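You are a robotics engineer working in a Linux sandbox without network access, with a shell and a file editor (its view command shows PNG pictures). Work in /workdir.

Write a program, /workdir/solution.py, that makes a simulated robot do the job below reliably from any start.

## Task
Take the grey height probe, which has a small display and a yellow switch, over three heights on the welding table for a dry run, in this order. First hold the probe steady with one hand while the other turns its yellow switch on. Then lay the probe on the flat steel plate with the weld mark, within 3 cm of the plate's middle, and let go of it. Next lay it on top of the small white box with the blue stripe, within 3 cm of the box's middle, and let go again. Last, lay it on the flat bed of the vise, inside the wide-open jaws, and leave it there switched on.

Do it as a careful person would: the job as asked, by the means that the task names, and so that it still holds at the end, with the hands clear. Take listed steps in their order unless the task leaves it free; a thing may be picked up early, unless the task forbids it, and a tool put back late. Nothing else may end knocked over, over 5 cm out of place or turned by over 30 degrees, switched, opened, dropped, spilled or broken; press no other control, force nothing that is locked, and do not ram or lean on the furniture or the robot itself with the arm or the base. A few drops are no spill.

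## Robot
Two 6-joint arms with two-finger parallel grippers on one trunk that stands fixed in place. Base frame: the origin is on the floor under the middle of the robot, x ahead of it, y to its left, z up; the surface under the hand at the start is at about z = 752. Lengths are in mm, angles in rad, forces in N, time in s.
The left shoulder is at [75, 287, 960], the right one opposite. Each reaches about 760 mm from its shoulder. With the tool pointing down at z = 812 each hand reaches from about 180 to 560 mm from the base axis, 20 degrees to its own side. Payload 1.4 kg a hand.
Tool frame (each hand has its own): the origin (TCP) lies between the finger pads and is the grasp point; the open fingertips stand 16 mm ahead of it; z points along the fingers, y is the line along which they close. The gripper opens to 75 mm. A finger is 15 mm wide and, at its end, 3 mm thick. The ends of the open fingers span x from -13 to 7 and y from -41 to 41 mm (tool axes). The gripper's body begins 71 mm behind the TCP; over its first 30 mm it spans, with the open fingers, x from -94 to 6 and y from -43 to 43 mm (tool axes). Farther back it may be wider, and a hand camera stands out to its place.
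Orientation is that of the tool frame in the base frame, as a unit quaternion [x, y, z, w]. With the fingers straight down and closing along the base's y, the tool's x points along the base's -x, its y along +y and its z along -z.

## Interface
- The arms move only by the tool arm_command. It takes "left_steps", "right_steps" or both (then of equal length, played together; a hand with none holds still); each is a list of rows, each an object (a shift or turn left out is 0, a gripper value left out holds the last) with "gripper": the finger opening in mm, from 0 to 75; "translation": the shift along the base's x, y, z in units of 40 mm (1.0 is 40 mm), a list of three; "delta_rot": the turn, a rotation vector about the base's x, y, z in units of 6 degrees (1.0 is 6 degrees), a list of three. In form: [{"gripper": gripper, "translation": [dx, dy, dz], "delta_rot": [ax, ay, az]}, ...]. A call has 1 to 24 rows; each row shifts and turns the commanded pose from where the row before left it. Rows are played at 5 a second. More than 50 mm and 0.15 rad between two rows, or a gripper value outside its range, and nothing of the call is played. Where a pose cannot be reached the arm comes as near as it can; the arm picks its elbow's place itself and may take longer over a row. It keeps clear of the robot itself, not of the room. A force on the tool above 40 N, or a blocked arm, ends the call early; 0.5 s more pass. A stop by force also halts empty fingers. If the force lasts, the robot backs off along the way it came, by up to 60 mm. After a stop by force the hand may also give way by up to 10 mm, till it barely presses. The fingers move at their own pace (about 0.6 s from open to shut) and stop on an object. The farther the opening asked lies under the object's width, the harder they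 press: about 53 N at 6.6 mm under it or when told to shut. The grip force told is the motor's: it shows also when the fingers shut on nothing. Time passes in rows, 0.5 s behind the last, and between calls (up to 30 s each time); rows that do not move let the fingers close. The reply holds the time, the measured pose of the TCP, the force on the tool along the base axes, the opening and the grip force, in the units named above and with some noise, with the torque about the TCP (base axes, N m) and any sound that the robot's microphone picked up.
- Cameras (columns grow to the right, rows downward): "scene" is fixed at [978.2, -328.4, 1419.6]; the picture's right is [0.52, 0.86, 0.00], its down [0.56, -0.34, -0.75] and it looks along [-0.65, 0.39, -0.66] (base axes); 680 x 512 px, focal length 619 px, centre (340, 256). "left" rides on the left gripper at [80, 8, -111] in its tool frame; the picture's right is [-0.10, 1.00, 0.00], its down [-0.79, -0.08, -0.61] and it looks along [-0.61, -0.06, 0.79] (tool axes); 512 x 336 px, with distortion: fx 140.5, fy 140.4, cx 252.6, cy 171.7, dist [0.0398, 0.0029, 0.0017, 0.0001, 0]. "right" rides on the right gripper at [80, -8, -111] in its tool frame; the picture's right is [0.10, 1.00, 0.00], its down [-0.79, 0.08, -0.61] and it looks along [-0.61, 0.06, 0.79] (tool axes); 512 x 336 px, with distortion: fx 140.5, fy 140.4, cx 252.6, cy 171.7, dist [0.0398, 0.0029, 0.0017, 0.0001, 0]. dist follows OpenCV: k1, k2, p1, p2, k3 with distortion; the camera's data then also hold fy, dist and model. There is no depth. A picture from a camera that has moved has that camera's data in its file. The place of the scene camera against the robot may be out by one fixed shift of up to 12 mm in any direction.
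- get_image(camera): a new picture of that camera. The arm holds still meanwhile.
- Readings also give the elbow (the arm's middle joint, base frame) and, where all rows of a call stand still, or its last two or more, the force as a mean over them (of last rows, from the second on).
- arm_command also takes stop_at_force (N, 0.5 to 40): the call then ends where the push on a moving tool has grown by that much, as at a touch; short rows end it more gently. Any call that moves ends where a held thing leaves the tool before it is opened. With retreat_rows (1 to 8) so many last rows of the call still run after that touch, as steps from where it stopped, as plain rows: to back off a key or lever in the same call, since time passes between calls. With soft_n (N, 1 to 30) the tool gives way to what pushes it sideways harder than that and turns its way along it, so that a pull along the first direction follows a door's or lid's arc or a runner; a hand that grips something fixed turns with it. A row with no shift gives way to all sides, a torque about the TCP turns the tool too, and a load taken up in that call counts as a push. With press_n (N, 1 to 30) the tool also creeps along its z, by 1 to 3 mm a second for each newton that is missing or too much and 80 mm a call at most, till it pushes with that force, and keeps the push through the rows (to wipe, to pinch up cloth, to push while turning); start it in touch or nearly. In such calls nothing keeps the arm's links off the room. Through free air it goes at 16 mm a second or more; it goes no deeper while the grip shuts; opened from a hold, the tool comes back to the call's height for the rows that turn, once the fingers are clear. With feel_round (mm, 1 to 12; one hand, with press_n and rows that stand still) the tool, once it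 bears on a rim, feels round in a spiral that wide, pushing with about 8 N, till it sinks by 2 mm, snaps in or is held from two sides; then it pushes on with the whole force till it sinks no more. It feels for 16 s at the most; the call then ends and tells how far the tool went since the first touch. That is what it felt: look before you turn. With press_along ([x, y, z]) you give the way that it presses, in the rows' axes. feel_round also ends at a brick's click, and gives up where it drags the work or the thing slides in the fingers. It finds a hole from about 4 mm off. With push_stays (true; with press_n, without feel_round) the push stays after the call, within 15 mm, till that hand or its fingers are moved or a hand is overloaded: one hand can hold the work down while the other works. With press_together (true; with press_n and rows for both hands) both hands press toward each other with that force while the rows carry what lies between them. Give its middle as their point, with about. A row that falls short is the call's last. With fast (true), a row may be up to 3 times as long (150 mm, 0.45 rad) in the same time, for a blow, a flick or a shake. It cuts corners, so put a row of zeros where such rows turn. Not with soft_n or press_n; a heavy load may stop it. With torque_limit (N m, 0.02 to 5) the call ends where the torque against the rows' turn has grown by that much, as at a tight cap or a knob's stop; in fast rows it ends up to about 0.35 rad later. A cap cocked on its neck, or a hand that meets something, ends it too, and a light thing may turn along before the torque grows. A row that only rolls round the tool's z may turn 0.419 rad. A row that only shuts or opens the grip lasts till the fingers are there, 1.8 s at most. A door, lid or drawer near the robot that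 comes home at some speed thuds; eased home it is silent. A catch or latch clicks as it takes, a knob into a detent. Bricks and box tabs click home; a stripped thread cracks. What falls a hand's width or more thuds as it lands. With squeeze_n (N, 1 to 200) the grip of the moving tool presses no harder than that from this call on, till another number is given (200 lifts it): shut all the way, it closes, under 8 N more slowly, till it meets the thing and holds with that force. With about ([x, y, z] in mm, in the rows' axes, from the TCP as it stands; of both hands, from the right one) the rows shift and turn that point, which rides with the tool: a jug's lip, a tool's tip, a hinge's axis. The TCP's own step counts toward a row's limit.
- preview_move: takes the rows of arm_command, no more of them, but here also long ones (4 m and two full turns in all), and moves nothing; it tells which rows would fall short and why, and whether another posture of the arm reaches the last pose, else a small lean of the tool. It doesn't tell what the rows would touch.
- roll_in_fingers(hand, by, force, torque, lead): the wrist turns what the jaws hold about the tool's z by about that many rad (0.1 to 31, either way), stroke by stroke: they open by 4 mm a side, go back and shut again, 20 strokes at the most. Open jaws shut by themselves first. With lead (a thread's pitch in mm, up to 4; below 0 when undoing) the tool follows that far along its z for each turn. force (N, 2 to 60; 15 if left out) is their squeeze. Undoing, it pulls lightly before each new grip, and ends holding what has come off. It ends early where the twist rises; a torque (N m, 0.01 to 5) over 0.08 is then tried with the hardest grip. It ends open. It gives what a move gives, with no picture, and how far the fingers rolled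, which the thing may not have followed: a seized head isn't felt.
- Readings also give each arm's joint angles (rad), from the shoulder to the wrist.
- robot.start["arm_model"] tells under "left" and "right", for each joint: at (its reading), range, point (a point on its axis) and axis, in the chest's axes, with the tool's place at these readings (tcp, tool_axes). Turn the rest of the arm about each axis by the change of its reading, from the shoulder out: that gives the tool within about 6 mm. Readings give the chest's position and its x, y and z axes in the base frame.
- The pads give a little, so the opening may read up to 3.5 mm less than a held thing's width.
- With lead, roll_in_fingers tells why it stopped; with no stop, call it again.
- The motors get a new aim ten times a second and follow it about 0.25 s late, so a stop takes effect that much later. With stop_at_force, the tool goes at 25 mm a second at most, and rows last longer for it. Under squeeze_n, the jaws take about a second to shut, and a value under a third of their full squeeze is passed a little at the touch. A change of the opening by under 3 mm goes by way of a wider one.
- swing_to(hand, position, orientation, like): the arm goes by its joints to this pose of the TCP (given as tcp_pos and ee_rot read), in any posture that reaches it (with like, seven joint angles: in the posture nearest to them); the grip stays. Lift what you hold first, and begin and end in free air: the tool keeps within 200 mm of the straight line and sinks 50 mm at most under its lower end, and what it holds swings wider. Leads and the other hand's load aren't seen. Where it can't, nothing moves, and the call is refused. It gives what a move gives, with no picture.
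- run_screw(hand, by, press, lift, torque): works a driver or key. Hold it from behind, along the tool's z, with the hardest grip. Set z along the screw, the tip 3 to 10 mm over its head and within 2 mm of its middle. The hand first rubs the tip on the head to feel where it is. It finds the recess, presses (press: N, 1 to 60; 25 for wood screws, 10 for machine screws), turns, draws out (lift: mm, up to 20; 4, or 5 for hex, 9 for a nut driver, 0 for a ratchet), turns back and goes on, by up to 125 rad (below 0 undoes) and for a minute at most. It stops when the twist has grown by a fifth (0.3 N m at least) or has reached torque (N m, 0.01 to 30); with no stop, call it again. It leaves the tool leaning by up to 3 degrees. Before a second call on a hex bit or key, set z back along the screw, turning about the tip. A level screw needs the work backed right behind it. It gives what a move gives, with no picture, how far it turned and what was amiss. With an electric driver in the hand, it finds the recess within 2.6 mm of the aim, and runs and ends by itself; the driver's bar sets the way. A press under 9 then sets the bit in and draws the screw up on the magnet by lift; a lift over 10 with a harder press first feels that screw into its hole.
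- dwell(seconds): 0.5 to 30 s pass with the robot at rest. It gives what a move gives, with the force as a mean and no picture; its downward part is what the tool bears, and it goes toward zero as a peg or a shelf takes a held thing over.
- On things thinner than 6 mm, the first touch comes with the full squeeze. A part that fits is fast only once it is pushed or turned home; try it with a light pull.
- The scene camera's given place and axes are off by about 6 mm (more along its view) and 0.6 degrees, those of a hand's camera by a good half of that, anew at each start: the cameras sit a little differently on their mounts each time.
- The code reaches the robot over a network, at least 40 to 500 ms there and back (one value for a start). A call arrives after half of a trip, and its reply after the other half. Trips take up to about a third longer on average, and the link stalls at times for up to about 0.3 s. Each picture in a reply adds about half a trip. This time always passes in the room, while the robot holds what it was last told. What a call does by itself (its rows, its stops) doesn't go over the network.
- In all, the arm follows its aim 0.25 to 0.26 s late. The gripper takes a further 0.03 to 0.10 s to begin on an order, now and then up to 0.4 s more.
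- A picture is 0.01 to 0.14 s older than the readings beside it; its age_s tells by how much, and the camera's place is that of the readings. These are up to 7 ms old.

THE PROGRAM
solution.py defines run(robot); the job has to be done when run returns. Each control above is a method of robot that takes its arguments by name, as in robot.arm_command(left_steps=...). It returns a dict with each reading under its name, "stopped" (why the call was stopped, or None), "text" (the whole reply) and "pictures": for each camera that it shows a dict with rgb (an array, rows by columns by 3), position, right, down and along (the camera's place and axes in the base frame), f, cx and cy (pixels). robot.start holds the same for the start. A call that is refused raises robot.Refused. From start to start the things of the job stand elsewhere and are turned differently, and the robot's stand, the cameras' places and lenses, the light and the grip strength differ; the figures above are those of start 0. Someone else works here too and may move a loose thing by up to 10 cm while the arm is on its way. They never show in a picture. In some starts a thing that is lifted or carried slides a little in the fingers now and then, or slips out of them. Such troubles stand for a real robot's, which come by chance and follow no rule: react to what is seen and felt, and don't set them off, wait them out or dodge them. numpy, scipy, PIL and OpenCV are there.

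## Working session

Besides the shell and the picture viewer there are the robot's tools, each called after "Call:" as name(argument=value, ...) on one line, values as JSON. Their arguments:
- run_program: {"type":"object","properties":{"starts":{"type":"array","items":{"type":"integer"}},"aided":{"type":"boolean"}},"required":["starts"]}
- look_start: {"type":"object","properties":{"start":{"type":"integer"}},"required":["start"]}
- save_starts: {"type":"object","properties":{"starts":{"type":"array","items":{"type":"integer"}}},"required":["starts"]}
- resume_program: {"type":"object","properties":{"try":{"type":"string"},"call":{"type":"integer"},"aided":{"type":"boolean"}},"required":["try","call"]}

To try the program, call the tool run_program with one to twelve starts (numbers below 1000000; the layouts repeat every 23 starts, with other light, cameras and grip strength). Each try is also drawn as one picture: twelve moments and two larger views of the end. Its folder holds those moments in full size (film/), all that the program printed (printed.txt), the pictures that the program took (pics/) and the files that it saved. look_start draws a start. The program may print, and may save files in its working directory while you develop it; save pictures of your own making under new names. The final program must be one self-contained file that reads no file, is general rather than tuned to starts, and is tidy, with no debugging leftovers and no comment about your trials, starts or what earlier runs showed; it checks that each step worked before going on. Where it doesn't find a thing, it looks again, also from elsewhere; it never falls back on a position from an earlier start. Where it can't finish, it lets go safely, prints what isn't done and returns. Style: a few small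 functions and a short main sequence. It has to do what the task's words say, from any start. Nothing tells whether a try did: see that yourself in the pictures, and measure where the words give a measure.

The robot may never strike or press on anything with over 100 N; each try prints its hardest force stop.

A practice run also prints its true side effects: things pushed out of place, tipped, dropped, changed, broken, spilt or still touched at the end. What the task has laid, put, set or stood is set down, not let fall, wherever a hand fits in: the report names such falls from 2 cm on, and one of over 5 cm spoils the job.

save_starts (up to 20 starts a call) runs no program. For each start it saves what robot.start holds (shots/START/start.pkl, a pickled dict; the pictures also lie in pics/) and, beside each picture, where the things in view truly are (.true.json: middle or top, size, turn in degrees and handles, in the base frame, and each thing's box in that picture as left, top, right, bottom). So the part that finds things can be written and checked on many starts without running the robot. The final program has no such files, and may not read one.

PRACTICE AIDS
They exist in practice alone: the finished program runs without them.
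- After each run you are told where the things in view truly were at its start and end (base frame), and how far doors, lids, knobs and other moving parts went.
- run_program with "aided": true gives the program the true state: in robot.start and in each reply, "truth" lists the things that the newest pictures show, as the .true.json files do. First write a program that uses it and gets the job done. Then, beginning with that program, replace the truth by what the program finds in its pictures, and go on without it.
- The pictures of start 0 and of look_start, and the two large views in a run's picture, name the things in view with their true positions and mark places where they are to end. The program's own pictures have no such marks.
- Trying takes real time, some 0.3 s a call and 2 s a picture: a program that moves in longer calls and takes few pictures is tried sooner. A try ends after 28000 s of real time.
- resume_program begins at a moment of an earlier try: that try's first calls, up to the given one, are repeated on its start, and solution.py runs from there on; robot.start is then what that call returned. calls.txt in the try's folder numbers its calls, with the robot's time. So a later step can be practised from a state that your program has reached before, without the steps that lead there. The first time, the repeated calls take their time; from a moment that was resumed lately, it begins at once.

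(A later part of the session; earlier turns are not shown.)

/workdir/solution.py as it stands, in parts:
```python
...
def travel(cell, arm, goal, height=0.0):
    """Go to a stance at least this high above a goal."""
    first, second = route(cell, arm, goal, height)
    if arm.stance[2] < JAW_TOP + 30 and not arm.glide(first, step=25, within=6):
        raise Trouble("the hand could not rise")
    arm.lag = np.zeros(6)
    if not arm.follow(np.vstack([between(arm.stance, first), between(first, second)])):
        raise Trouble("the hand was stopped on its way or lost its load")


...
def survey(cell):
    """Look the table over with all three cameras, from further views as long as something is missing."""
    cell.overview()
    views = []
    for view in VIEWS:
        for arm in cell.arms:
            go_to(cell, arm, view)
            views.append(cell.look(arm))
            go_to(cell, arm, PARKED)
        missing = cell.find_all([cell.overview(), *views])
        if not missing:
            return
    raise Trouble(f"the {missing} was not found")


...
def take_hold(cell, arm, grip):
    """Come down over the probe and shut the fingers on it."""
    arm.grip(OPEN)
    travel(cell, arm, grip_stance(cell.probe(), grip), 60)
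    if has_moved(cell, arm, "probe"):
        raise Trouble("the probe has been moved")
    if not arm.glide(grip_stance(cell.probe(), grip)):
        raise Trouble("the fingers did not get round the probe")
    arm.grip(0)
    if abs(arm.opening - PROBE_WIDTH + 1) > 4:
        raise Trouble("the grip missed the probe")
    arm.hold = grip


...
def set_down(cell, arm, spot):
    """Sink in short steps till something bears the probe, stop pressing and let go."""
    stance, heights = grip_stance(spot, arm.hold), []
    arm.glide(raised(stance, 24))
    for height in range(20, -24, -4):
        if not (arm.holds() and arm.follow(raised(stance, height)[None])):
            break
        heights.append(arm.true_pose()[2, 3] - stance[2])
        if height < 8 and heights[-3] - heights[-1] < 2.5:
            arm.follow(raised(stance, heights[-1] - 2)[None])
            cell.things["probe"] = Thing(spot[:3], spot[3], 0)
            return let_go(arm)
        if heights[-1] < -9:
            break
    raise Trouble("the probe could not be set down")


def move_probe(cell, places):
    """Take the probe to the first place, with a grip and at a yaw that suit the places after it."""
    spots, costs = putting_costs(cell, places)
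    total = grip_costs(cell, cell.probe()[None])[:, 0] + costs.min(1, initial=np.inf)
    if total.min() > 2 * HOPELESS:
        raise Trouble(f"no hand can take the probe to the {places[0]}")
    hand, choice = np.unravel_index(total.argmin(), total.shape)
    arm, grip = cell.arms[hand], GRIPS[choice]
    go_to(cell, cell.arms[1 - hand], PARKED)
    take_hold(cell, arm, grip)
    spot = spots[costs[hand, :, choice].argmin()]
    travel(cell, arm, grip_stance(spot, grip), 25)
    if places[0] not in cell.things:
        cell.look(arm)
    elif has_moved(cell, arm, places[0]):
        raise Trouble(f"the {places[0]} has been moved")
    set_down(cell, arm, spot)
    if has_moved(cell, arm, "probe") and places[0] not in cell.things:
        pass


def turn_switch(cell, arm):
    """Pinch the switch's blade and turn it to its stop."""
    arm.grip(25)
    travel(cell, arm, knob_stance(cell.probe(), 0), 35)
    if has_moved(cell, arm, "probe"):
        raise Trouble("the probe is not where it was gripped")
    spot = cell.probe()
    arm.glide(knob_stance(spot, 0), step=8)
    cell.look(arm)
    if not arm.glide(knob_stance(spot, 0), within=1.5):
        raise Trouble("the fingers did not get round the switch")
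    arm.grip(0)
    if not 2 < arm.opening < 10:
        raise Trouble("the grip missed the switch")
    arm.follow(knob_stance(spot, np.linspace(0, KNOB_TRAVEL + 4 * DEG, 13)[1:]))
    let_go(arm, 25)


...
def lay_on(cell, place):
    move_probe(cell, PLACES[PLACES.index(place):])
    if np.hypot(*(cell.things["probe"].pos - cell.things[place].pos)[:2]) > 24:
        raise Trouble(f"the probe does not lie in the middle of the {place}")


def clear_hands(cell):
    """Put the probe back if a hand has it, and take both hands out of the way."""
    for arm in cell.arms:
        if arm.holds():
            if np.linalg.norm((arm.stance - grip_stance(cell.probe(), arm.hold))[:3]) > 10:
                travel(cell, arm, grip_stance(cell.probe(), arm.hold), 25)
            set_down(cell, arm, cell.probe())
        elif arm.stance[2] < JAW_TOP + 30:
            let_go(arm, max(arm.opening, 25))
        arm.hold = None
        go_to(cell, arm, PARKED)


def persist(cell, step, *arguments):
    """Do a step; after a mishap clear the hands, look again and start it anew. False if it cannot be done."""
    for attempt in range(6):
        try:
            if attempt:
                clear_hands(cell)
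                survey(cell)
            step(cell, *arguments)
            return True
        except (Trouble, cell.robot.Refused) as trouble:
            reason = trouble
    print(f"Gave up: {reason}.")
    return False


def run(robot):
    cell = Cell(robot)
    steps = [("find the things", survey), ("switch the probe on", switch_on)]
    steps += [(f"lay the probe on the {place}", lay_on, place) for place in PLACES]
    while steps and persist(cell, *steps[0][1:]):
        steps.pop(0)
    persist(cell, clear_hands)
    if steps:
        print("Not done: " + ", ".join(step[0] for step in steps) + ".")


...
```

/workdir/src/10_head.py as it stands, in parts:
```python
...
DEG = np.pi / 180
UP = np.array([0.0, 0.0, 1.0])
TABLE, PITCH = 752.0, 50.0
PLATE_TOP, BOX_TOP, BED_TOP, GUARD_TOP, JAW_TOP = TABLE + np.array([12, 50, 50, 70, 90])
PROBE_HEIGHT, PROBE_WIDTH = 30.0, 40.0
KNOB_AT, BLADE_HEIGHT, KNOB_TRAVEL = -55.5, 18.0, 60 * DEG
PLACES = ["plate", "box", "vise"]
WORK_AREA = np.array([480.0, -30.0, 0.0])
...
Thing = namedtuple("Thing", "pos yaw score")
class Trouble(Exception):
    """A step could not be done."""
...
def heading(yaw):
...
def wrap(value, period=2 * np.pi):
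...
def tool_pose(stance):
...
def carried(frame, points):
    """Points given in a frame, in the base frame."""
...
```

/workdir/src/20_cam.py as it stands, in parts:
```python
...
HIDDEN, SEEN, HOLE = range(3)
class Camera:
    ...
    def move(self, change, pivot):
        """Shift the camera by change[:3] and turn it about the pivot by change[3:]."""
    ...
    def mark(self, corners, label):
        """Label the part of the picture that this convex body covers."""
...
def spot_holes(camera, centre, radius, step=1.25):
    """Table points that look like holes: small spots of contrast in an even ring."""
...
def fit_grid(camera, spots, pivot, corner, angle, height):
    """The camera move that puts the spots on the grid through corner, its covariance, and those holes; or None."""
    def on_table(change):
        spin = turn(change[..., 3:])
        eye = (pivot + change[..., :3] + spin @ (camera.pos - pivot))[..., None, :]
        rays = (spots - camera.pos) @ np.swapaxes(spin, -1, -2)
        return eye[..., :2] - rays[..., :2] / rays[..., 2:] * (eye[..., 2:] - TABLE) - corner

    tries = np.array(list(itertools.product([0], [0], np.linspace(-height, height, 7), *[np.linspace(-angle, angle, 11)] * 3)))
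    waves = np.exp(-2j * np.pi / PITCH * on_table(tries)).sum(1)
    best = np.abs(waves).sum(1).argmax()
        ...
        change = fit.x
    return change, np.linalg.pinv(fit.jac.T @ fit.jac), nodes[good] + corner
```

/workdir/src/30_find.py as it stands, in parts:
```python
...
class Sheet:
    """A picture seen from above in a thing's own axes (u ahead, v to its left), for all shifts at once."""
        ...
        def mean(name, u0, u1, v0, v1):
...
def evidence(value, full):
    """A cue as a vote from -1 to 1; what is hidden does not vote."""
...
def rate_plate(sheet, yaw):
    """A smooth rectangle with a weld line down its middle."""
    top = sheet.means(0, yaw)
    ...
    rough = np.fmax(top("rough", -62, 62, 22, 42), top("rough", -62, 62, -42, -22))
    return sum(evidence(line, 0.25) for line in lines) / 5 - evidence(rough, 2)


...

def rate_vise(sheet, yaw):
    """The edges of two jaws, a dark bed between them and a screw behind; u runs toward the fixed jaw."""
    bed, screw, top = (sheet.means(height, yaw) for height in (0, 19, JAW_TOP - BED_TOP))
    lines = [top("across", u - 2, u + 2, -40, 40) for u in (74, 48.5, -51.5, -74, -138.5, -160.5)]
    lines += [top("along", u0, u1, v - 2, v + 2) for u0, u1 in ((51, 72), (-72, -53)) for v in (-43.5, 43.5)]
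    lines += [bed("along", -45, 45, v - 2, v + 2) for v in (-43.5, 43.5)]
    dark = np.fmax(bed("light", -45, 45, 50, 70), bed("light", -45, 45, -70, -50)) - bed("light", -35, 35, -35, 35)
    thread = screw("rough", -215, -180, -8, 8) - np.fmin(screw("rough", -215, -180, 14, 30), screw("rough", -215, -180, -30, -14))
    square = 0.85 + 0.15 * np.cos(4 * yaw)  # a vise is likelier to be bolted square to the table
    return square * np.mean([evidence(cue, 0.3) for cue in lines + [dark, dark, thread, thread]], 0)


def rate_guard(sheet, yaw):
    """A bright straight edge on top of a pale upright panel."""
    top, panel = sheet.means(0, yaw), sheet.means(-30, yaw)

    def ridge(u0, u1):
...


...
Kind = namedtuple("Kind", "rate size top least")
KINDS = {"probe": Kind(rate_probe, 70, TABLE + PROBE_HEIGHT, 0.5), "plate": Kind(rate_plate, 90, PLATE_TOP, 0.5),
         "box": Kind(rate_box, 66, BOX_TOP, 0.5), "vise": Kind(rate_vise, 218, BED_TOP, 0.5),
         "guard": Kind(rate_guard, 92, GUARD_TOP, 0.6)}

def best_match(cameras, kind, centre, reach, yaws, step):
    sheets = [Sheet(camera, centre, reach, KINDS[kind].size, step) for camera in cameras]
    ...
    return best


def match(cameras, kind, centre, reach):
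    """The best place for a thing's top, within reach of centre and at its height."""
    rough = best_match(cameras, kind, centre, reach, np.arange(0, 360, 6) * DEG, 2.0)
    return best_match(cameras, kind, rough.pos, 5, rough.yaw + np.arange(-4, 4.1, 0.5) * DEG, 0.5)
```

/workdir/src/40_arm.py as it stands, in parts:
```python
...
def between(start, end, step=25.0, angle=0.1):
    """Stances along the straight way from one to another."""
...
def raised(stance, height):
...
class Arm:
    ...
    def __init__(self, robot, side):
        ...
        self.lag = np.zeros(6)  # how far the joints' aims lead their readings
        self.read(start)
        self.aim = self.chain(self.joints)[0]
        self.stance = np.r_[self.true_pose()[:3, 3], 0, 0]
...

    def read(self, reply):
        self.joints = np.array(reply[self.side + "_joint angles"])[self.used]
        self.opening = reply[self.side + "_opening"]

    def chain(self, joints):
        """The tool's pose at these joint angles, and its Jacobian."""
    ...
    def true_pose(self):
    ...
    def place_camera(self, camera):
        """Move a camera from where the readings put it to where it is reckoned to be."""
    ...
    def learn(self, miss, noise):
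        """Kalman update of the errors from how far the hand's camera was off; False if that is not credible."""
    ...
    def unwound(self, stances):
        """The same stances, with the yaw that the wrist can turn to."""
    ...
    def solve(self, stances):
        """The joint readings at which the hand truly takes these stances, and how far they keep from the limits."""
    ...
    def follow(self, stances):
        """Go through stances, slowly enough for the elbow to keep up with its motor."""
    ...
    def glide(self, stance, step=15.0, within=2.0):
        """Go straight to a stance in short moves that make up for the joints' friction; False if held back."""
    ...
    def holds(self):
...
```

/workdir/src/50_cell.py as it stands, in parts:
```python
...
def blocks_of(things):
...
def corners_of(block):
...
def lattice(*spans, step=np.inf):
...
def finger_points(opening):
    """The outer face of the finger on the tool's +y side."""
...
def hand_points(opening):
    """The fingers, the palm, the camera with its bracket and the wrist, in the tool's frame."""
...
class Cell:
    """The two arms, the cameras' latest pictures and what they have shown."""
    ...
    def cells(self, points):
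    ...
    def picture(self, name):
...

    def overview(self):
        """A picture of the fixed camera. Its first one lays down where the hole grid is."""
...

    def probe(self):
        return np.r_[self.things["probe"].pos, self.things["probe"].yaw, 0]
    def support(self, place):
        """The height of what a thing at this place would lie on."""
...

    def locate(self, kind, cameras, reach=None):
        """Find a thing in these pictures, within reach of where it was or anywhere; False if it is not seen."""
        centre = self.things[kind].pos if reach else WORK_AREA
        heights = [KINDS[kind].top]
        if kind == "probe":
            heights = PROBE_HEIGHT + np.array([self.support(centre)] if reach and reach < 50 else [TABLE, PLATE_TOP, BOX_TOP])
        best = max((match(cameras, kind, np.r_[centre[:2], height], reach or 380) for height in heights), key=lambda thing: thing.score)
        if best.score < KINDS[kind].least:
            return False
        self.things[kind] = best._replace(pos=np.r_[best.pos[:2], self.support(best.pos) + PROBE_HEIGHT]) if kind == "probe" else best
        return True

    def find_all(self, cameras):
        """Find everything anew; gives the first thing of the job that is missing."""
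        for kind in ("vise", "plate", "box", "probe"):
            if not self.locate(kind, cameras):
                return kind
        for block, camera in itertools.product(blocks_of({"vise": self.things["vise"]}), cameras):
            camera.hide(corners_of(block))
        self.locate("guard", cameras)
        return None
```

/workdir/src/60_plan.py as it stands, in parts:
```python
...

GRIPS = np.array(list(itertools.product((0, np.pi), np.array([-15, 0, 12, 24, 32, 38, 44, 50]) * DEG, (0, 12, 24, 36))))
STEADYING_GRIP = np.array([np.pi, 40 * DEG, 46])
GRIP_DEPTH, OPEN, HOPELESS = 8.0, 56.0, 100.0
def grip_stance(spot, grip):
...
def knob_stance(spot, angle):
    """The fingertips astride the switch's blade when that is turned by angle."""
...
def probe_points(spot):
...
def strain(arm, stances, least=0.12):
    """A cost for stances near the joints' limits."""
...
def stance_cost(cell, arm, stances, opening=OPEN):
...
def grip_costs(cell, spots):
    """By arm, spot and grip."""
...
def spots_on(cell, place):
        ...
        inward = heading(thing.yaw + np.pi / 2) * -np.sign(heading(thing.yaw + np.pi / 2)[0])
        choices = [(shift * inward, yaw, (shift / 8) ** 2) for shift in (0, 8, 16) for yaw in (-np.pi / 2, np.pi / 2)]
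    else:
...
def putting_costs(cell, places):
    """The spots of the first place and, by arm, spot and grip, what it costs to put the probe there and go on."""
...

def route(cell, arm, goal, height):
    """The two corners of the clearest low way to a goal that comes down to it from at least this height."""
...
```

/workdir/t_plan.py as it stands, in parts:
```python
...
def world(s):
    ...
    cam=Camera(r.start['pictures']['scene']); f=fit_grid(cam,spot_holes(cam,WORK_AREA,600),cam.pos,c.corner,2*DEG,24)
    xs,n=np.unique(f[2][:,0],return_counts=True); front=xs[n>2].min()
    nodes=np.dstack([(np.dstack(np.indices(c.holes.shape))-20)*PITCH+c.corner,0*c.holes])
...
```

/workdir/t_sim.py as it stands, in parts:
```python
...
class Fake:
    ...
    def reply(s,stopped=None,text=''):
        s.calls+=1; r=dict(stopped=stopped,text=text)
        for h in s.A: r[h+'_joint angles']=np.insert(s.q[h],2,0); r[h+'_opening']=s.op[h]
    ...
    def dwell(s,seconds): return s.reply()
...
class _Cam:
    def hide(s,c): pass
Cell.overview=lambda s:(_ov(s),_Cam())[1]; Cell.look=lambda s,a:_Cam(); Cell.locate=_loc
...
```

```bash
cd /workdir; python3 - <<'E'
import re
def sub(f,a,b,n=1):
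    s=open(f).read(); assert a in s,(f,a); open(f,'w').write(s.replace(a,b))
def cut(f,a,b,new):
    s=open(f).read(); i=s.index(a); j=s.index(b,i) if b else len(s); open(f,'w').write(s[:i]+new+s[j:])
cut('src/30_find.py','def rate_vise','def rate_guard','''def rate_vise(sheet, yaw):
    """The edges of two jaws on a dark body without holes, and a screw behind; u runs toward the fixed jaw."""
    bed, screw, top = (sheet.means(height, yaw) for height in (0, 19, JAW_TOP - BED_TOP))
    lines = [top("across", u - 2, u + 2, -40, 40) for u in (74, 48.5, -51.5, -74, -138.5, -160.5)]
    lines += [plane("along", *span, v - 2, v + 2) for v in (-43.5, 43.5)
              for plane, span in ((top, (51, 72)), (bed, (-45, 45)), (top, (-72, -53)), (top, (-159, -140)))]
    dark = np.fmax(bed("light", -160, 70, 60, 110), bed("light", -160, 70, -110, -60)) - top("light", -160, 70, -35, 35)
    thread = [screw("rough", *span, -8, 8) - np.fmax(screw("rough", *span, 14, 30), screw("rough", *span, -30, -14))
              for span in ((-215, -180), (-136, -120))]
    rough = np.fmax(bed("rough", -35, 35, -35, 35), top("rough", -125, -82, -25, 25))
    score = np.mean([evidence(cue, 0.3) for cue in lines + 2 * [dark, *thread]], 0) - evidence(rough, 5)
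    square = 0.9 + 0.1 * np.cos(4 * yaw)  # a vise is likelier to be bolted square to the table
    return square * (score - evidence(bed("hole", -156, 70, -38, 38), 0.06))


''')
sub('src/30_find.py','for line in lines) / 5 - evidence(rough, 2)','for line in lines) / 5 - evidence(rough, 2) - evidence(top("hole", -64, 64, -44, 44), 0.06)')
sub('src/30_find.py','"""A smooth rectangle with a weld line','"""A smooth rectangle without holes and with a weld line')
cut('src/30_find.py','KINDS = {','def best_match','''KINDS = {"probe": Kind(rate_probe, 70, TABLE + PROBE_HEIGHT, 0.65), "plate": Kind(rate_plate, 90, PLATE_TOP, 0.78),
         "box": Kind(rate_box, 66, BOX_TOP, 0.7), "vise": Kind(rate_vise, 218, BED_TOP, 0.55),
         "guard": Kind(rate_guard, 92, GUARD_TOP, 0.6)}


''')
cut('src/30_find.py','def match(',None,'''def match(cameras, kind, centre, reach):
    """The best place for a thing's top, within reach of centre and at its height."""
    rough = best_match(cameras, kind, centre, reach, np.arange(0, 360, 6) * DEG, 2.0)
    return best_match(cameras, kind, rough.pos, 5, rough.yaw + np.arange(-4, 4.1, 0.5) * DEG, 0.5)


def print_on_display(cameras, probe):
    """How much print the probe's display shows."""
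    means = [Sheet(camera, probe.pos, 0, KINDS["probe"].size, 1.0).means(0, probe.yaw) for camera in cameras]
    return [float(np.nan_to_num(top("across", -10, 40, -4, 4)).max()) for top in means]


''')
# arm
sub('src/40_arm.py','''        self.read(start)
''','''        self.sounds = []
        self.read(start)
''')
sub('src/40_arm.py','''        self.opening = reply[self.side + "_opening"]
''','''        self.opening = reply[self.side + "_opening"]
        self.sounds.append(str(reply.get("heard")))
''')
# cell
cut('src/50_cell.py','    def overview(self)','    def probe(self)','''    def note_holes(self, camera, spots):
        """Remember the spots that lie on the grid, and mark them in their picture."""
        holes = spots[np.hypot(*wrap(spots[:, :2] - self.corner, PITCH).T) < 3.5]
        self.holes[self.cells(holes)] = True
        for hole in holes:
            camera.mark(hole + lattice((-4, 4), (-4, 4), (0, 0)), HOLE)

    def overview(self):
        """A picture of the fixed camera. Its first one lays down where the hole grid is."""
        camera = self.picture("scene")
        if self.scene_error is None:
            fit = fit_grid(camera, spot_holes(camera, WORK_AREA, 600), camera.pos, 0, 2 * DEG, 24)
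            if fit is None:
                raise Trouble("the table's holes are not to be seen")
            self.corner, self.scene_error = -fit[0][:2], fit[0] * [0, 0, 1, 1, 1, 1]
        camera.move(self.scene_error, camera.pos)
        self.note_holes(camera, spot_holes(camera, WORK_AREA, 600))
        return camera

    def look(self, arm):
        """A picture of a hand's camera, which also corrects that arm's errors where it shows enough holes."""
        for _ in range(2):
            camera, tip = self.picture(arm.side), arm.true_pose()
            arm.place_camera(camera)
            for side in (1, -1):
                finger = np.vstack([finger_points(arm.opening), finger_points(arm.opening - 12)]) * [1, side, 1]
                camera.mark(carried(tip, finger), HIDDEN)
            angle, height = (2.5 * DEG, 9) if arm.error.any() else (9 * DEG, 15)
            fit = fit_grid(camera, spot_holes(camera, tip[:3, 3], 350), tip[:3, 3], self.corner, angle, height)
            if fit and arm.learn(*fit):
                camera.move(fit[0], tip[:3, 3])
                self.note_holes(camera, spot_holes(camera, tip[:3, 3], 350))
                break
            arm.read(self.robot.dwell(seconds=2))
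        return camera

''')
sub('src/20_cam.py','    return change, np.linalg.pinv(fit.jac.T @ fit.jac), nodes[good] + corner','    return change, np.linalg.pinv(fit.jac.T @ fit.jac)')
sub('src/20_cam.py','through corner, its covariance, and those holes; or None.','through corner, and its covariance; or None.')
cut('src/50_cell.py','    def locate(self',None,'''    def locate(self, kind, cameras, reach=None):
        """Find a thing in these pictures, within reach of where it was or anywhere; False if it is not seen."""
        centre, heights = self.things[kind].pos if reach else WORK_AREA, [KINDS[kind].top]
        if kind == "probe":
            heights = [centre[2]] if reach else PROBE_HEIGHT + np.array([TABLE, PLATE_TOP, BOX_TOP])
        best = max((match(cameras, kind, np.r_[centre[:2], height], reach or 380) for height in heights), key=lambda thing: thing.score)
        if kind == "probe":
            best = self.settle(cameras, best)
        if best.score >= KINDS[kind].least:
            self.things[kind] = best
        return best.score >= KINDS[kind].least

    def settle(self, cameras, probe):
        """The probe on what lies under it, unless the cameras clearly agree on another height, as when it leans."""
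        resting, yaws = self.support(probe.pos) + PROBE_HEIGHT, probe.yaw + np.array([-5, 0, 5]) * DEG
        heights = [resting, *np.arange(TABLE, JAW_TOP + 1, 6) + PROBE_HEIGHT]
        tries = [best_match(cameras, "probe", np.r_[probe.pos[:2], height], 45, yaws, 1.5) for height in heights]
        best = max(tries, key=lambda thing: thing.score * (1.15 if thing is tries[0] else 1))
        return best_match(cameras, "probe", best.pos, 4, best.yaw + np.arange(-4, 4.1, 0.5) * DEG, 0.5)

    def find_all(self, cameras):
        """Find the probe and whatever else is not yet known; gives the first thing that is missing."""
        for kind in ("vise", "plate", "box", "probe"):
            if (kind == "probe" or kind not in self.things) and not self.locate(kind, cameras):
                return kind
        for block, camera in itertools.product(blocks_of({"vise": self.things["vise"]}), cameras):
            camera.mark(corners_of(block), HIDDEN)
        self.locate("guard", cameras)
        return None

    def keep_track(self, cameras):
        """Follow the plate and the box in case someone has moved them; gives those that were seen."""
        return [kind for kind in ("plate", "box") if kind in self.things and self.locate(kind, cameras, 130)]


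''')
# plan
cut('src/60_plan.py','def route(',None,'''def ways(start, end, height):
    """Ways from a stance to above another: up, by a corner that may be drawn back, and over."""
    choices = itertools.product(range(0, 140, 15), ((0.5, 0), *itertools.product((0, 0.5, 1), (70, 140))), (True, False))
    for rise, (share, back), steep in choices:
        corners = np.array([raised(start, 30 * (start[2] < JAW_TOP)), start + share * (end - start), raised(end, height)])
        corners[1, :3] -= back * heading(corners[1, 3])
        corners[1, 2] = corners[2, 2] + rise
        corners[:, 2] = np.maximum(corners[:, 2], corners[1, 2] * steep)
        yield rise / 2, corners


def route(cell, arm, goal, height):
    """The corners of the clearest low way to a goal that comes down to it from at least this height."""
    start, end = arm.unwound(np.array([arm.stance, goal]))
    load = np.zeros((0, 3))
    if arm.holds():
        load = carried(np.linalg.inv(tool_pose(grip_stance(np.zeros(5), arm.hold))), probe_points(np.zeros(5)))
    rated = []
    for cost, corners in ways(start, end, height):
        path = np.vstack([between(a, b, 12) for a, b in itertools.pairwise([start, *corners, raised(end, 10)])])
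        points = carried(tool_pose(path), np.vstack([load, hand_points(arm.opening)]))
        crowding = cell.crowding(points, 25, ["probe"] * arm.holds())
        if arm.holds():  # a probe that slips should not fall onto anything tall
            cost += 3 * np.sum(cell.crowding(points[:, :len(load)] * [1, 1, 0] + (BED_TOP + 11) * UP, 10, ["probe"]) > 5)
        if crowding.max() < HOPELESS:
            rated.append((cost + crowding.sum() + 0.3 * len(path), path, corners))
    best = (np.inf, None)
    for cost, path, corners in sorted(rated, key=lambda way: way[0]):
        if cost < best[0]:
            strains = strain(arm, path, 0.02) / 10
            if strains.max() < HOPELESS and cost + strains.sum() < best[0]:
                best = cost + strains.sum(), corners
    if best[1] is None:
        raise Trouble("no clear way was found")
    return best[1]


''')
sub('src/60_plan.py','np.array([-15, 0, 12, 24, 32, 38, 44, 50]) * DEG, (0, 12, 24, 36)','np.array([-15, 0, 12, 24, 32, 38, 44, 50, 56]) * DEG, (0, 12, 24, 36, 46)')
sub('src/60_plan.py','for shift in (0, 8, 16) for','for shift in (0, 8, 16, 22) for')
E
cat > src/70_steps.py <<'E'
# ---------------------------------------------------------------- steps

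# Stances of the left hand, mirrored for the right: out of the way, and looking the table over.
PARKED = (290, 380, 950, 0.3, 0.2)
VIEWS = ((410, 160, 945, -0.2, 0.4), (540, 140, 945, -0.3, 0.55), (330, 260, 945, -0.7, 0.25))


def travel(cell, arm, goal, height=0.0):
    """Go to a stance at least this high above a goal."""
    corners = route(cell, arm, goal, height)
    if corners[0, 2] > arm.stance[2] + 10 and not arm.glide(corners[0], step=25, within=6):
        raise Trouble("the hand could not rise or lost its load")
    arm.lag = np.zeros(6)
    if not arm.follow(np.vstack([between(a, b) for a, b in itertools.pairwise([arm.stance, *corners[1:]])])):
        raise Trouble("the hand was stopped on its way or lost its load")


def go_to(cell, arm, left_stance):
    side = np.sign(arm.base[1])
    stance = np.array(left_stance) * [1, side, 1, side, 1]
    if arm.stance[2] < JAW_TOP + 80:
        travel(cell, arm, stance)
    elif not np.allclose(arm.stance, stance, atol=20) and not arm.follow(between(arm.stance, stance)):
        raise Trouble("the hand was stopped on its way")


def survey(cell):
    """Look the table over with all three cameras, from further views as long as something is missing."""
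    cell.overview()
    views = []
    for view in VIEWS:
        for arm in cell.arms:
            go_to(cell, arm, view)
            views.append(cell.look(arm))
            go_to(cell, arm, PARKED)
        cameras = [cell.overview(), *views]
        cell.keep_track(cameras)
        missing = cell.find_all(cameras)
        if not missing:
            return
    raise Trouble(f"the {missing} was not found")


def check_probe(cell, arm, leeway):
    """Look at the probe again, with the fixed camera and this arm's, and insist that it is where it was."""
    before, cameras = cell.things["probe"], [cell.overview(), cell.look(arm)]
    if not cell.locate("probe", cameras, 35):
        raise Trouble("the probe is not where it was expected")
    after = cell.things["probe"]
    if np.linalg.norm(after.pos - before.pos) > leeway or abs(wrap(after.yaw - before.yaw)) > leeway / 80:
        raise Trouble("the probe has shifted")
    return cameras


def take_hold(cell, arm, grip):
    """Come down over the probe and shut the fingers on it."""
    arm.grip(OPEN)
    travel(cell, arm, grip_stance(cell.probe(), grip), 60)
    check_probe(cell, arm, 15)
    if not arm.glide(grip_stance(cell.probe(), grip)):
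        raise Trouble("the fingers did not get round the probe")
    arm.grip(0)
    if abs(arm.opening - PROBE_WIDTH + 1) > 4:
        raise Trouble("the grip missed the probe")
    arm.hold = grip


def let_go(arm, opening=OPEN):
    arm.grip(opening)
    arm.hold = None
    arm.glide(raised(arm.stance, 50), within=5)


def set_down(cell, arm, spot, lowest=-9):
    """Sink in short steps till something bears the probe, stop pressing and let go."""
    stance = grip_stance(spot, arm.hold)
    arm.glide(raised(stance, 28), within=3)
    heights = [arm.true_pose()[2, 3] - stance[2]] * 4
    for height in range(24, lowest - 20, -4):
        if heights[-1] < lowest or not (arm.holds() and arm.follow(raised(stance, height)[None])):
            break
        heights.append(arm.true_pose()[2, 3] - stance[2])
        steps = 2 if heights[-1] < 6 else 4  # friction also holds the hand up, so an early stop has to last longer
        if heights[-1 - steps] - heights[-1] < 2.5 and (height < 0 or heights[0] - heights[-1] > 4):
            arm.follow(raised(stance, heights[-1] - 2)[None])
            cell.things["probe"] = Thing(spot[:3], spot[3], 0)
            return let_go(arm)
    raise Trouble("the probe could not be set down")


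def look_ahead(cell, arm, place, spot):
    """Stop beside a loose place, where the load does not hide it, and give the spot as it now lies."""
    stance, before = grip_stance(spot, arm.hold), cell.things[place].pos
    aside = np.r_[85 * heading(stance[3] + np.pi / 2), 0, 0]
    for stop in sorted([stance + aside, stance - aside], key=lambda stop: np.hypot(*(stop - arm.stance)[:2])):
        if stance_cost(cell, arm, raised(stop, 30)) < HOPELESS:
            travel(cell, arm, raised(stop, 15), 15)
            if place in cell.keep_track([cell.overview(), cell.look(arm)]):
                return spot + np.r_[cell.things[place].pos - before, 0, 0]
    raise Trouble(f"the {place} is out of sight")


def move_probe(cell, places):
    """Take the probe to the first place, with a grip and at a yaw that suit the places after it."""
    spots, costs = putting_costs(cell, places)
    total = grip_costs(cell, cell.probe()[None])[:, 0] + costs.min(1, initial=np.inf)
    if total.min() > 2 * HOPELESS:
        raise Trouble(f"no hand can take the probe to the {places[0]}")
    hand, choice = np.unravel_index(total.argmin(), total.shape)
    arm, grip, spot = cell.arms[hand], GRIPS[choice], spots[costs[hand, :, choice].argmin()]
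    go_to(cell, cell.arms[1 - hand], PARKED)
    take_hold(cell, arm, grip)
    if places[0] in ("plate", "box"):
        spot = look_ahead(cell, arm, places[0], spot)
    travel(cell, arm, grip_stance(spot, grip), 30)
    if places[0] not in ("plate", "box"):
        cell.look(arm)
    set_down(cell, arm, spot)
    return check_probe(cell, arm, 30)


def turn_switch(cell, arm):
    """Pinch the switch's blade and turn it to its stop; True if it clicked."""
    arm.grip(25)
    travel(cell, arm, knob_stance(cell.probe(), 0), 35)
    check_probe(cell, arm, 15)
    spot = cell.probe()
    arm.glide(knob_stance(spot, 0), step=8)
    cell.look(arm)
    if not arm.glide(knob_stance(spot, 0), within=1.5):
        raise Trouble("the fingers did not get round the switch")
    arm.grip(0)
    if not 2 < arm.opening < 10:
        raise Trouble("the grip missed the switch")
    arm.sounds.clear()
    arm.follow(knob_stance(spot, np.linspace(0, KNOB_TRAVEL + 4 * DEG, 13)[1:]))
    let_go(arm, 25)
    return any("click" in sound for sound in arm.sounds)


def switch_on(cell):
    move_probe(cell, ["switch", *PLACES])
    go_to(cell, cell.left, PARKED)
    take_hold(cell, cell.right, STEADYING_GRIP)
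    clicked = turn_switch(cell, cell.left)
    go_to(cell, cell.left, PARKED)
    let_go(cell.right)
    if not clicked:
        raise Trouble("the switch did not take")


def lay_on(cell, place):
    move_probe(cell, PLACES[PLACES.index(place):])
    off = cell.things["probe"].pos - cell.things[place].pos
    if np.hypot(*off[:2]) > (34 if place == "vise" else 23) or abs(off[2] - PROBE_HEIGHT) > 7:
        raise Trouble(f"the probe does not lie in the middle of the {place}")


def clear_hands(cell):
    """Put the probe back if a hand has it, and take both hands out of the way."""
    for arm in cell.arms:
        if arm.holds() and np.linalg.norm((arm.stance - grip_stance(cell.probe(), arm.hold))[:3]) > 10:
            travel(cell, arm, grip_stance(cell.probe(), arm.hold), 30)
            set_down(cell, arm, cell.probe(), lowest=-60)
        elif arm.stance[2] < JAW_TOP or arm.holds():
            let_go(arm, OPEN if arm.opening > 30 else 25)
        arm.hold = None
        go_to(cell, arm, PARKED)


def persist(cell, step, *arguments):
    """Do a step; after a mishap clear the hands, look again and start it anew. False if it cannot be done."""
    for attempt in range(6):
        try:
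            if attempt:
                clear_hands(cell)
                survey(cell)
            step(cell, *arguments)
            return True
        except (Trouble, cell.robot.Refused) as trouble:
            reason = trouble
    print(f"Gave up: {reason}.")
    return False


def run(robot):
    cell = Cell(robot)
    steps = [("find the things", survey), ("switch the probe on", switch_on)]
    steps += [(f"lay the probe on the {place}", lay_on, place) for place in PLACES]
    while steps and persist(cell, *steps[0][1:]):
        steps.pop(0)
    persist(cell, clear_hands)
    if steps:
        print("Not done: " + ", ".join(step[0] for step in steps) + ".")
E
sed -i 's/def hide(s,c): pass/def mark(s,c,l): pass/' t_sim.py
sed -i "s/r=dict(stopped=stopped,text=text)/r=dict(stopped=stopped,text=text,heard='click')/" t_sim.py
sed -i "s/xs,n=np.unique(f\[2\]\[:,0\],return_counts=True)/cam.move(f[0]-np.r_[np.round(f[0][:2]\/50)*50,0,0,0,0],cam.pos); sp=spot_holes(cam,WORK_AREA,600); sp=sp[np.hypot(*wrap(sp[:,:2]-c.corner,PITCH).T)<3.5]; xs,n=np.unique(np.round((sp[:,0]-23)\/50)*50+23,return_counts=True)/" t_plan.py
cat > sim.sh <<'E'
export OMP_NUM_THREADS=1; (python3 t_sim.py "$1[0::2]" $2 > tmp/a.txt 2>&1 &  python3 t_sim.py "$1[1::2]" $2 > tmp/b.txt 2>&1; wait); cat tmp/a.txt tmp/b.txt | sed 's/\([0-9]\)\. */\1 /g; s/\[ */[/g; s/ \]/]/g; s/ | R40\/46 KNOB z0>[^|]*|/ K/' | cut -c1-${3:-330}
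E
bash sim.sh 'range(23)'
```

```text
0 L50/36 z30>[460 -160]-90 K R0/0 z72>[363 63]-31 | R0/0 z80>[341 -147]-84 | R56/24 z80>[645 -88]-180 | room4 169c 133s cpu10
2 L12/0 z30>[420 240]-105 K L0/0 z72>[262 10]32 | R0/0 z80>[261 -184]131 | L24/0 z80>[492 -5]-180 | room3 171c 166s cpu13
4 L50/0 z30>[440 160]-90 K L0/0 z72>[318 0]-93 | R1/0 z80>[377 -184]-153 | R24/12 z80>[550 -54]180 | room3 166c 139s cpu11
6 L12/0 z30>[380 240]-105 K L0/0 z72>[321 14]-53 | R0/0 z80>[355 -292]158 | R12/12 z80>[545 -171]-180 | room3 168c 148s cpu14
Gave up: the plate is out of sight.
Not done: lay the probe on the plate, lay the probe on the box, lay the probe on the vise.
8 L50/0 z30>[280 0]-120 K R0/0 !the plate is out of sight z0>[280 0]-120 | R0/0 !the plate is out of sight z0>[280 0]-120 | R0/0 !the plate is out of sight z0>[280 0]-120 | R0/0 !the plate is out of sight z0>[280 0]-120 | R0/0 !the plate is out of sight z0>[280 0]-120 | R0/0 !the plate is out of sight z0>[280 0]-120 | room25 204
10 L50/0 z45>[320 -140]-90 K R0/0 z72>[449 -43]-47 | R0/0 z80>[458 -248]177 | R56/24 z95>[658 -4]-180 | room4 170c 138s cpu12
12 L50/12 z30>[460 -120]-105 K R0/0 z72>[336 -18]174 | R0/0 z80>[311 -174]135 | L56/24 z80>[645 -14]-180 | room4 172c 141s cpu11
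14 L12/0 z45>[320 -40]-135 K L0/0 z72>[330 112]156 | R0/0 z80>[321 -178]63 | L56/24 z80>[595 -16]180 | room4 178c 163s cpu12
16 L0/0 z30>[400 220]-105 K L0/0 z72>[264 -59]-33 | R0/0 z80>[375 -214]-60 | R24/12 z95>[556 -55]-0 | room3 166c 138s cpu13
18 L24/0 z30>[440 200]-105 K L0/0 z72>[292 186]-77 | R24/0 z80>[397 -232]-121 | R56/24 z80>[617 46]180 | room3 174c 152s cpu11
20 L50/0 z45>[320 -160]-90 K R0/0 z72>[431 -19]139 | R0/0 z80>[460 -222]122 | R56/24 z95>[645 -53]180 | room4 169c 133s cpu12
22 L50/36 z30>[440 180]-90 K L0/0 z72>[356 -83]-145 | R1/0 z80>[397 -268]-127 | R56/24 z80>[645 -152]180 | room4 170c 146s cpu12
1 L50/0 z30>[420 100]-75 K L0/0 z72>[287 16]14 | R0/0 z80>[425 -220]-53 | R56/24 z80>[649 -55]-0 | room4 173c 150s cpu13
3 L0/0 z45>[420 -40]-135 K L0/0 z72>[380 114]-2 | R24/0 z80>[372 -217]-35 | L56/24 z80>[603 -5]0 | room3 178c 170s cpu13
5 L0/0 z30>[420 240]-105 K L0/0 z72>[268 82]11 | R0/0 z80>[242 -193]-64 | R24/12 z80>[518 -4]180 | room3 170c 161s cpu12
7 L0/0 z30>[500 140]-120 K L0/0 z72>[287 -52]33 | R0/0 z80>[396 -264]54 | R56/24 z80>[595 -44]-0 | room4 173c 149s cpu12
9 L0/12 z30>[380 240]-105 K L0/0 z72>[351 70]156 | R0/0 z80>[406 -104]179 | L56/24 z95>[595 40]-180 | room4 176c 160s cpu12
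11 L50/0 z30>[400 -20]-120 K R0/0 z72>[366 -223]-79 | R0/0 z80>[517 -226]-98 | R56/24 z80>[645 -156]-180 | room4 170c 142s cpu13
13 L50/0 z30>[480 140]-90 K L0/0 z72>[312 37]-110 | R0/0 z80>[397 -179]148 | L56/24 z80>[652 -5]-180 | room4 171c 157s cpu12
Gave up: no hand can take the probe to the vise.
Not done: lay the probe on the vise.
15 L24/0 z30>[400 240]-90 K L0/0 z72>[380 40]-166 | R12/12 z80>[533 -128]-178 | !no hand can take the probe to the vise !no hand can take the probe to the vise !no hand can take the probe to the vise !no hand can take the probe to the vise !no hand can take the probe to the vise !no hand can take the probe to the vise room3 159c
17 L50/0 z30>[400 -40]-75 K R0/0 z72>[348 -195]146 | R0/0 z80>[436 -416]152 | R56/24 z95>[645 -195]180 | room4 168c 127s cpu12
19 L44/12 z45>[360 -60]-120 K L0/0 z72>[370 122]-80 | R24/0 z80>[369 -248]158 | L56/24 z80>[645 31]-180 | room3 176c 164s cpu12
21 L24/0 z30>[360 0]-120 K R0/0 z72>[263 -260]-164 | R0/0 z80>[421 -354]114 | R24/0 z95>[595 -224]180 | room3 166c 124s cpu12
```

```bash
cd /workdir; cat > /tmp/v.py <<'E'
import sys; sys.argv=['x']
exec(open('/workdir/t_plan.py').read().split("if __name__")[0])
np.set_printoptions(precision=2)
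c,f=world(15); print({k:(t.pos,round(t.yaw/DEG)) for k,t in c.things.items()})
v=c.things['vise'].pos
for arm in c.arms:
  for back in (36,46,60,68):
    o=f'{arm.side} back {back}: '
    for tilt in (44,50,56,62,68):
        st=np.array([[v[0]-back,v[1],824+dz,0,tilt*DEG] for dz in (0,35,50)]); q,room=arm.solve(st)
        o+=f' t{tilt} {room} J3={q[0,2]:.2f} cr{c.crowding(carried(tool_pose(st[:1]),hand_points(56)),15,["probe"])[0]:.0f}'
    print(o)
print(c.left.limits.T)
E
python3 - < /tmp/v.py
```

```text
{'probe': (array([601., 183., 782.]), 0), 'plate': (array([380.,  40., 764.]), 14), 'box': (array([ 533., -128.,  802.]), -178), 'vise': (array([745. ,  -4.5, 802. ]), 90), 'guard': (array([ 655.09, -217.22,  822.  ]), -96)}
left back 36:  t44 [-1. -1. -1.] J3=0.53 cr8 t50 [-1. -1. -1.] J3=0.53 cr7 t56 [-1. -1. -1.] J3=0.53 cr6 t62 [-1. -1. -1.] J3=0.14 cr6 t68 [0.11 0.08 0.05] J3=0.59 cr5
left back 46:  t44 [-1. -1. -1.] J3=0.53 cr8 t50 [-1. -1. -1.] J3=0.53 cr7 t56 [-1. -1. -1.] J3=0.56 cr6 t62 [-0.06 -0.22 -1.  ] J3=0.43 cr4 t68 [0.26 0.25 0.23] J3=0.75 cr2
left back 60:  t44 [-1. -1. -1.] J3=0.53 cr2 t50 [-1. -1. -1.] J3=0.53 cr3 t56 [-1. -1. -1.] J3=0.24 cr3 t62 [0.22 0.18 0.14] J3=0.71 cr2 t68 [0.42 0.41 0.39] J3=0.91 cr2
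left back 68:  t44 [-1. -1. -1.] J3=0.53 cr0 t50 [-1. -1. -1.] J3=0.54 cr0 t56 [ 0.01 -0.18 -1.  ] J3=0.49 cr0 t62 [0.33 0.29 0.26] J3=0.81 cr1 t68 [0.5  0.48 0.47] J3=0.98 cr1
right back 36:  t44 [-1. -1. -1.] J3=0.53 cr8 t50 [-1. -1. -1.] J3=0.53 cr7 t56 [-1. -1. -1.] J3=0.53 cr6 t62 [-1. -1. -1.] J3=0.24 cr6 t68 [0.2  0.18 0.16] J3=0.69 cr5
right back 46:  t44 [-1. -1. -1.] J3=0.53 cr8 t50 [-1. -1. -1.] J3=0.53 cr7 t56 [-1. -1. -1.] J3=0.41 cr6 t62 [ 0.09  0.02 -0.04] J3=0.57 cr4 t68 [0.33 0.32 0.3 ] J3=0.82 cr2
right back 60:  t44 [-1. -1. -1.] J3=0.53 cr2 t50 [-1. -1. -1.] J3=0.60 cr3 t56 [-0.06 -1.   -1.  ] J3=0.43 cr3 t62 [0.3  0.26 0.23] J3=0.78 cr2 t68 [0.48 0.46 0.45] J3=0.96 cr2
right back 68:  t44 [-1. -1. -1.] J3=0.53 cr0 t50 [-1. -1. -1.] J3=0.41 cr0 t56 [ 0.13  0.04 -0.04] J3=0.61 cr0 t62 [0.39 0.36 0.33] J3=0.88 cr1 t68 [0.55 0.54 0.52] J3=1.03 cr1
[[-2.58 -1.54  0.03 -1.54  0.03 -2.06]
 [ 3.02  2.06  3.05  1.54  3.11  2.06]]
```

```bash
cd /workdir; cat > ed.py <<'E'
def sub(f,a,b):
    f='/workdir/'+f; s=open(f).read(); assert a in s,(f,a); open(f,'w').write(s.replace(a,b))
def cut(f,a,b,new):
    f='/workdir/'+f; s=open(f).read(); i=s.index(a); j=s.index(b,i) if b else len(s); open(f,'w').write(s[:i]+new+s[j:])
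E
python3 - <<'E'
from ed import *
cut('src/60_plan.py','GRIPS =','STEADYING','''GRIPS = np.array([(side, tilt * DEG, back) for side in (0, np.pi) for tilt, back in
                  [*itertools.product((-15, 0, 12, 24, 32, 38, 44, 50), (0, 12, 24, 36)), (56, 36), (62, 42), (67, 42)]])
''')
sub('src/60_plan.py','corners = np.array([raised(start, 30 * (start[2] < JAW_TOP)), start','corners = np.array([start, start')
sub('src/60_plan.py','[start, *corners, raised(end, 10)])])','[start, *corners, raised(end, 10)])])')
cut('src/70_steps.py','    if corners[0, 2] >','def go_to','''    arm.lag = np.zeros(6)
    if not arm.follow(np.vstack([between(a, b) for a, b in itertools.pairwise([arm.stance, *corners])])):
        raise Trouble("the hand was stopped on its way or lost its load")


''')
cut('src/70_steps.py','    for stop in sorted(','    raise Trouble(f"the {place} is out','''    stops = np.array([raised(stance + side * aside, height) for side in (1, -1) for height in (25, 60, 95)])
    costs = stance_cost(cell, arm, stops) + stops[:, 2] / 5 + np.hypot(*(stops - arm.stance)[:, :2].T) / 20
    for stop in stops[np.argsort(costs)[:3]]:
        travel(cell, arm, stop, 10)
        if place in cell.keep_track([cell.overview(), cell.look(arm)]):
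            return spot + np.r_[cell.things[place].pos - before, 0, 0]
''')
sub('src/70_steps.py','''    if places[0] in ("plate", "box"):
        spot =''','''    if not arm.glide(raised(arm.stance, 35), step=20, within=6):
        raise Trouble("the probe could not be lifted or slipped out")
    if places[0] in ("plate", "box"):
        spot =''')
sub('src/70_steps.py','grip_stance(spot, grip), 30)','grip_stance(spot, grip), 35)')
sub('src/70_steps.py','grip_stance(cell.probe(), arm.hold), 30)','grip_stance(cell.probe(), arm.hold), 35)')
E
bash sim.sh '[8,15,0,2,14,19,21,17]'; bash sim.sh 'range(12)' 2 600 | grep -v "^[0-9]* [^!]*$" | sed 's/the hand was stopped on its way or lost its load/lost/g; s/the probe could not be lifted or slipped out/lift/g'
```

```text
8 L50/0 z35>[280 0]-120 K R0/0 z82>[425 -12]146 | R0/0 z85>[347 -157]-84 | R50/24 z85>[592 46]-180 | room4 162c 135s cpu11
0 L50/36 z35>[460 -160]-90 K R0/0 z47>[363 63]-31 | R0/0 z85>[341 -147]-84 | R50/24 z85>[645 -88]-180 | room4 155c 131s cpu11
14 L12/0 z35>[320 -40]-135 K L0/0 z47>[330 112]156 | R0/0 z85>[321 -178]63 | L50/24 z85>[595 -16]180 | room4 165c 167s cpu11
21 L24/0 z35>[360 0]-120 K R0/0 z47>[263 -260]-164 | R0/0 z85>[421 -354]114 | R24/0 z100>[595 -224]180 | room2 156c 124s cpu11
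15 L24/0 z35>[420 220]-90 K L0/0 z47>[380 40]14 | R12/12 z85>[533 -128]2 | R67/42 z85>[737 -4]-0 | room3 159c 155s cpu13
2 L12/0 z35>[420 240]-105 K L0/0 z47>[262 10]32 | R0/0 z85>[261 -184]131 | L24/0 z85>[492 -5]-180 | room3 165c 167s cpu12
19 L44/12 z35>[360 -60]-120 K L0/0 z47>[370 122]-80 | R24/0 z85>[369 -248]158 | L50/24 z85>[645 30]-180 | room3 166c 170s cpu11
17 L50/0 z35>[400 -40]-75 K R0/0 z47>[348 -195]146 | R0/0 z85>[436 -416]152 | R50/24 z100>[645 -195]-180 | room4 155c 128s cpu11
Gave up: no clear way was found.
Not done: lay the probe on the box, lay the probe on the vise.
0 L50/36 z35>[460 -160]-90 K R0/0 z47>[363 63]-31 | R0/0 SLIP[373 74 794] !lift R0/0 SLIP[309 -154 782] !the probe could not be set down !no clear way was found !no clear way was found !no clear way was found !no clear way was found room4 157c 196s cpu15
2 L12/0 z35>[420 240]-105 K L0/0 SLIP[380 199 782] !lost L0/0 SLIP[282 -63 782] !lost L0/36 z47>[262 10]32 | R0/0 z85>[261 -184]131 | L24/1 z87>[491 -4]-180 | room-2 215c 233s cpu18
Gave up: no clear way was found.
Gave up: no clear way was found.
Not done: switch the probe on, lay the probe on the plate, lay the probe on the box, lay the probe on the vise.
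4 L50/0 SLIP[596 128 782] !lost REACH16 REACH5 !lost !no clear way was found !no clear way was found !no clear way was found !no clear way was found !no clear way was found !no clear way was found !no clear way was found !no clear way was found !no clear way was found !no clear way was found room62 23c 36s cpu15
6 L12/0 z35>[380 240]-105 K L0/0 z47>[321 14]-53 | R0/0 SLIP[311 -21 794] !lost R0/0 SLIP[360 -215 782] !lost R0/0 z86>[355 -292]158 | R12/12 z86>[537 -174]180 | room-5 206c 209s cpu16
8 L50/0 z35>[280 0]-120 K R0/0 SLIP[289 -13 782] !lost R0/12 SLIP[305 -32 782] !lost R0/12 z89>[425 -12]145 | R0/0 z95>[348 -156]-84 | R50/24 z88>[592 48]180 | room4 224c 203s cpu14
Gave up: no clear way was found.
Gave up: no clear way was found.
Not done: switch the probe on, lay the probe on the plate, lay the probe on the box, lay the probe on the vise.
10 L50/0 SLIP[684 130 782] !lost !no clear way was found !no clear way was found !no clear way was found !no clear way was found !no clear way was found !no clear way was found !no clear way was found !no clear way was found !no clear way was found !no clear way was found !no clear way was found room6 24c 30s cpu18
Gave up: no clear way was found.
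Gave up: no clear way was found.
Not done: switch the probe on, lay the probe on the plate, lay the probe on the box, lay the probe on the vise.
1 L50/0 SLIP[627 94 782] !lost !no clear way was found !no clear way was found !no clear way was found !no clear way was found !no clear way was found !no clear way was found !no clear way was found !no clear way was found !no clear way was found !no clear way was found !no clear way was found room7 25c 40s cpu18
3 L0/0 SLIP[450 -20 782] !lost L0/0 z35>[421 -41]-135 K L1/0 SLIP[367 40 782] !lost R38/24 z47>[380 114]178 | R24/0 z85>[372 -217]145 | L50/24 z85>[603 -4]-180 | room3 222c 236s cpu18
5 L0/0 SLIP[422 235 782] !lost L0/0 z35>[419 200]-90 K L0/0 SLIP[388 209 782] !lost L0/0 z47>[268 82]11 | R0/0 z85>[242 -193]-64 | R24/12 z85>[518 -4]180 | room3 225c 219s cpu17
7 L0/0 SLIP[459 172 782] !lost L0/0 z35>[420 40]-75 K L0/0 z47>[289 -55]33 | R0/0 z85>[396 -264]54 | R50/24 SLIP[394 -255 832] !lift R50/24 z94>[594 -45]-0 | room4 230c 204s cpu15
9 L0/12 SLIP[499 199 782] !lost L0/0 SLIP[349 238 782] !lost L0/0 z35>[400 260]-105 K L0/0 z47>[351 70]156 | R0/0 z85>[406 -104]179 | L50/24 z85>[595 40]180 | room4 232c 223s cpu17
Gave up: no clear way was found.
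Not done: lay the probe on the box, lay the probe on the vise.
11 L50/0 z35>[400 -20]-120 K R0/0 z47>[366 -223]-79 | R0/0 SLIP[486 -198 782] !lost !no clear way was found !no clear way was found !no clear way was found !no clear way was found !no clear way was found room4 136c 176s cpu16
```

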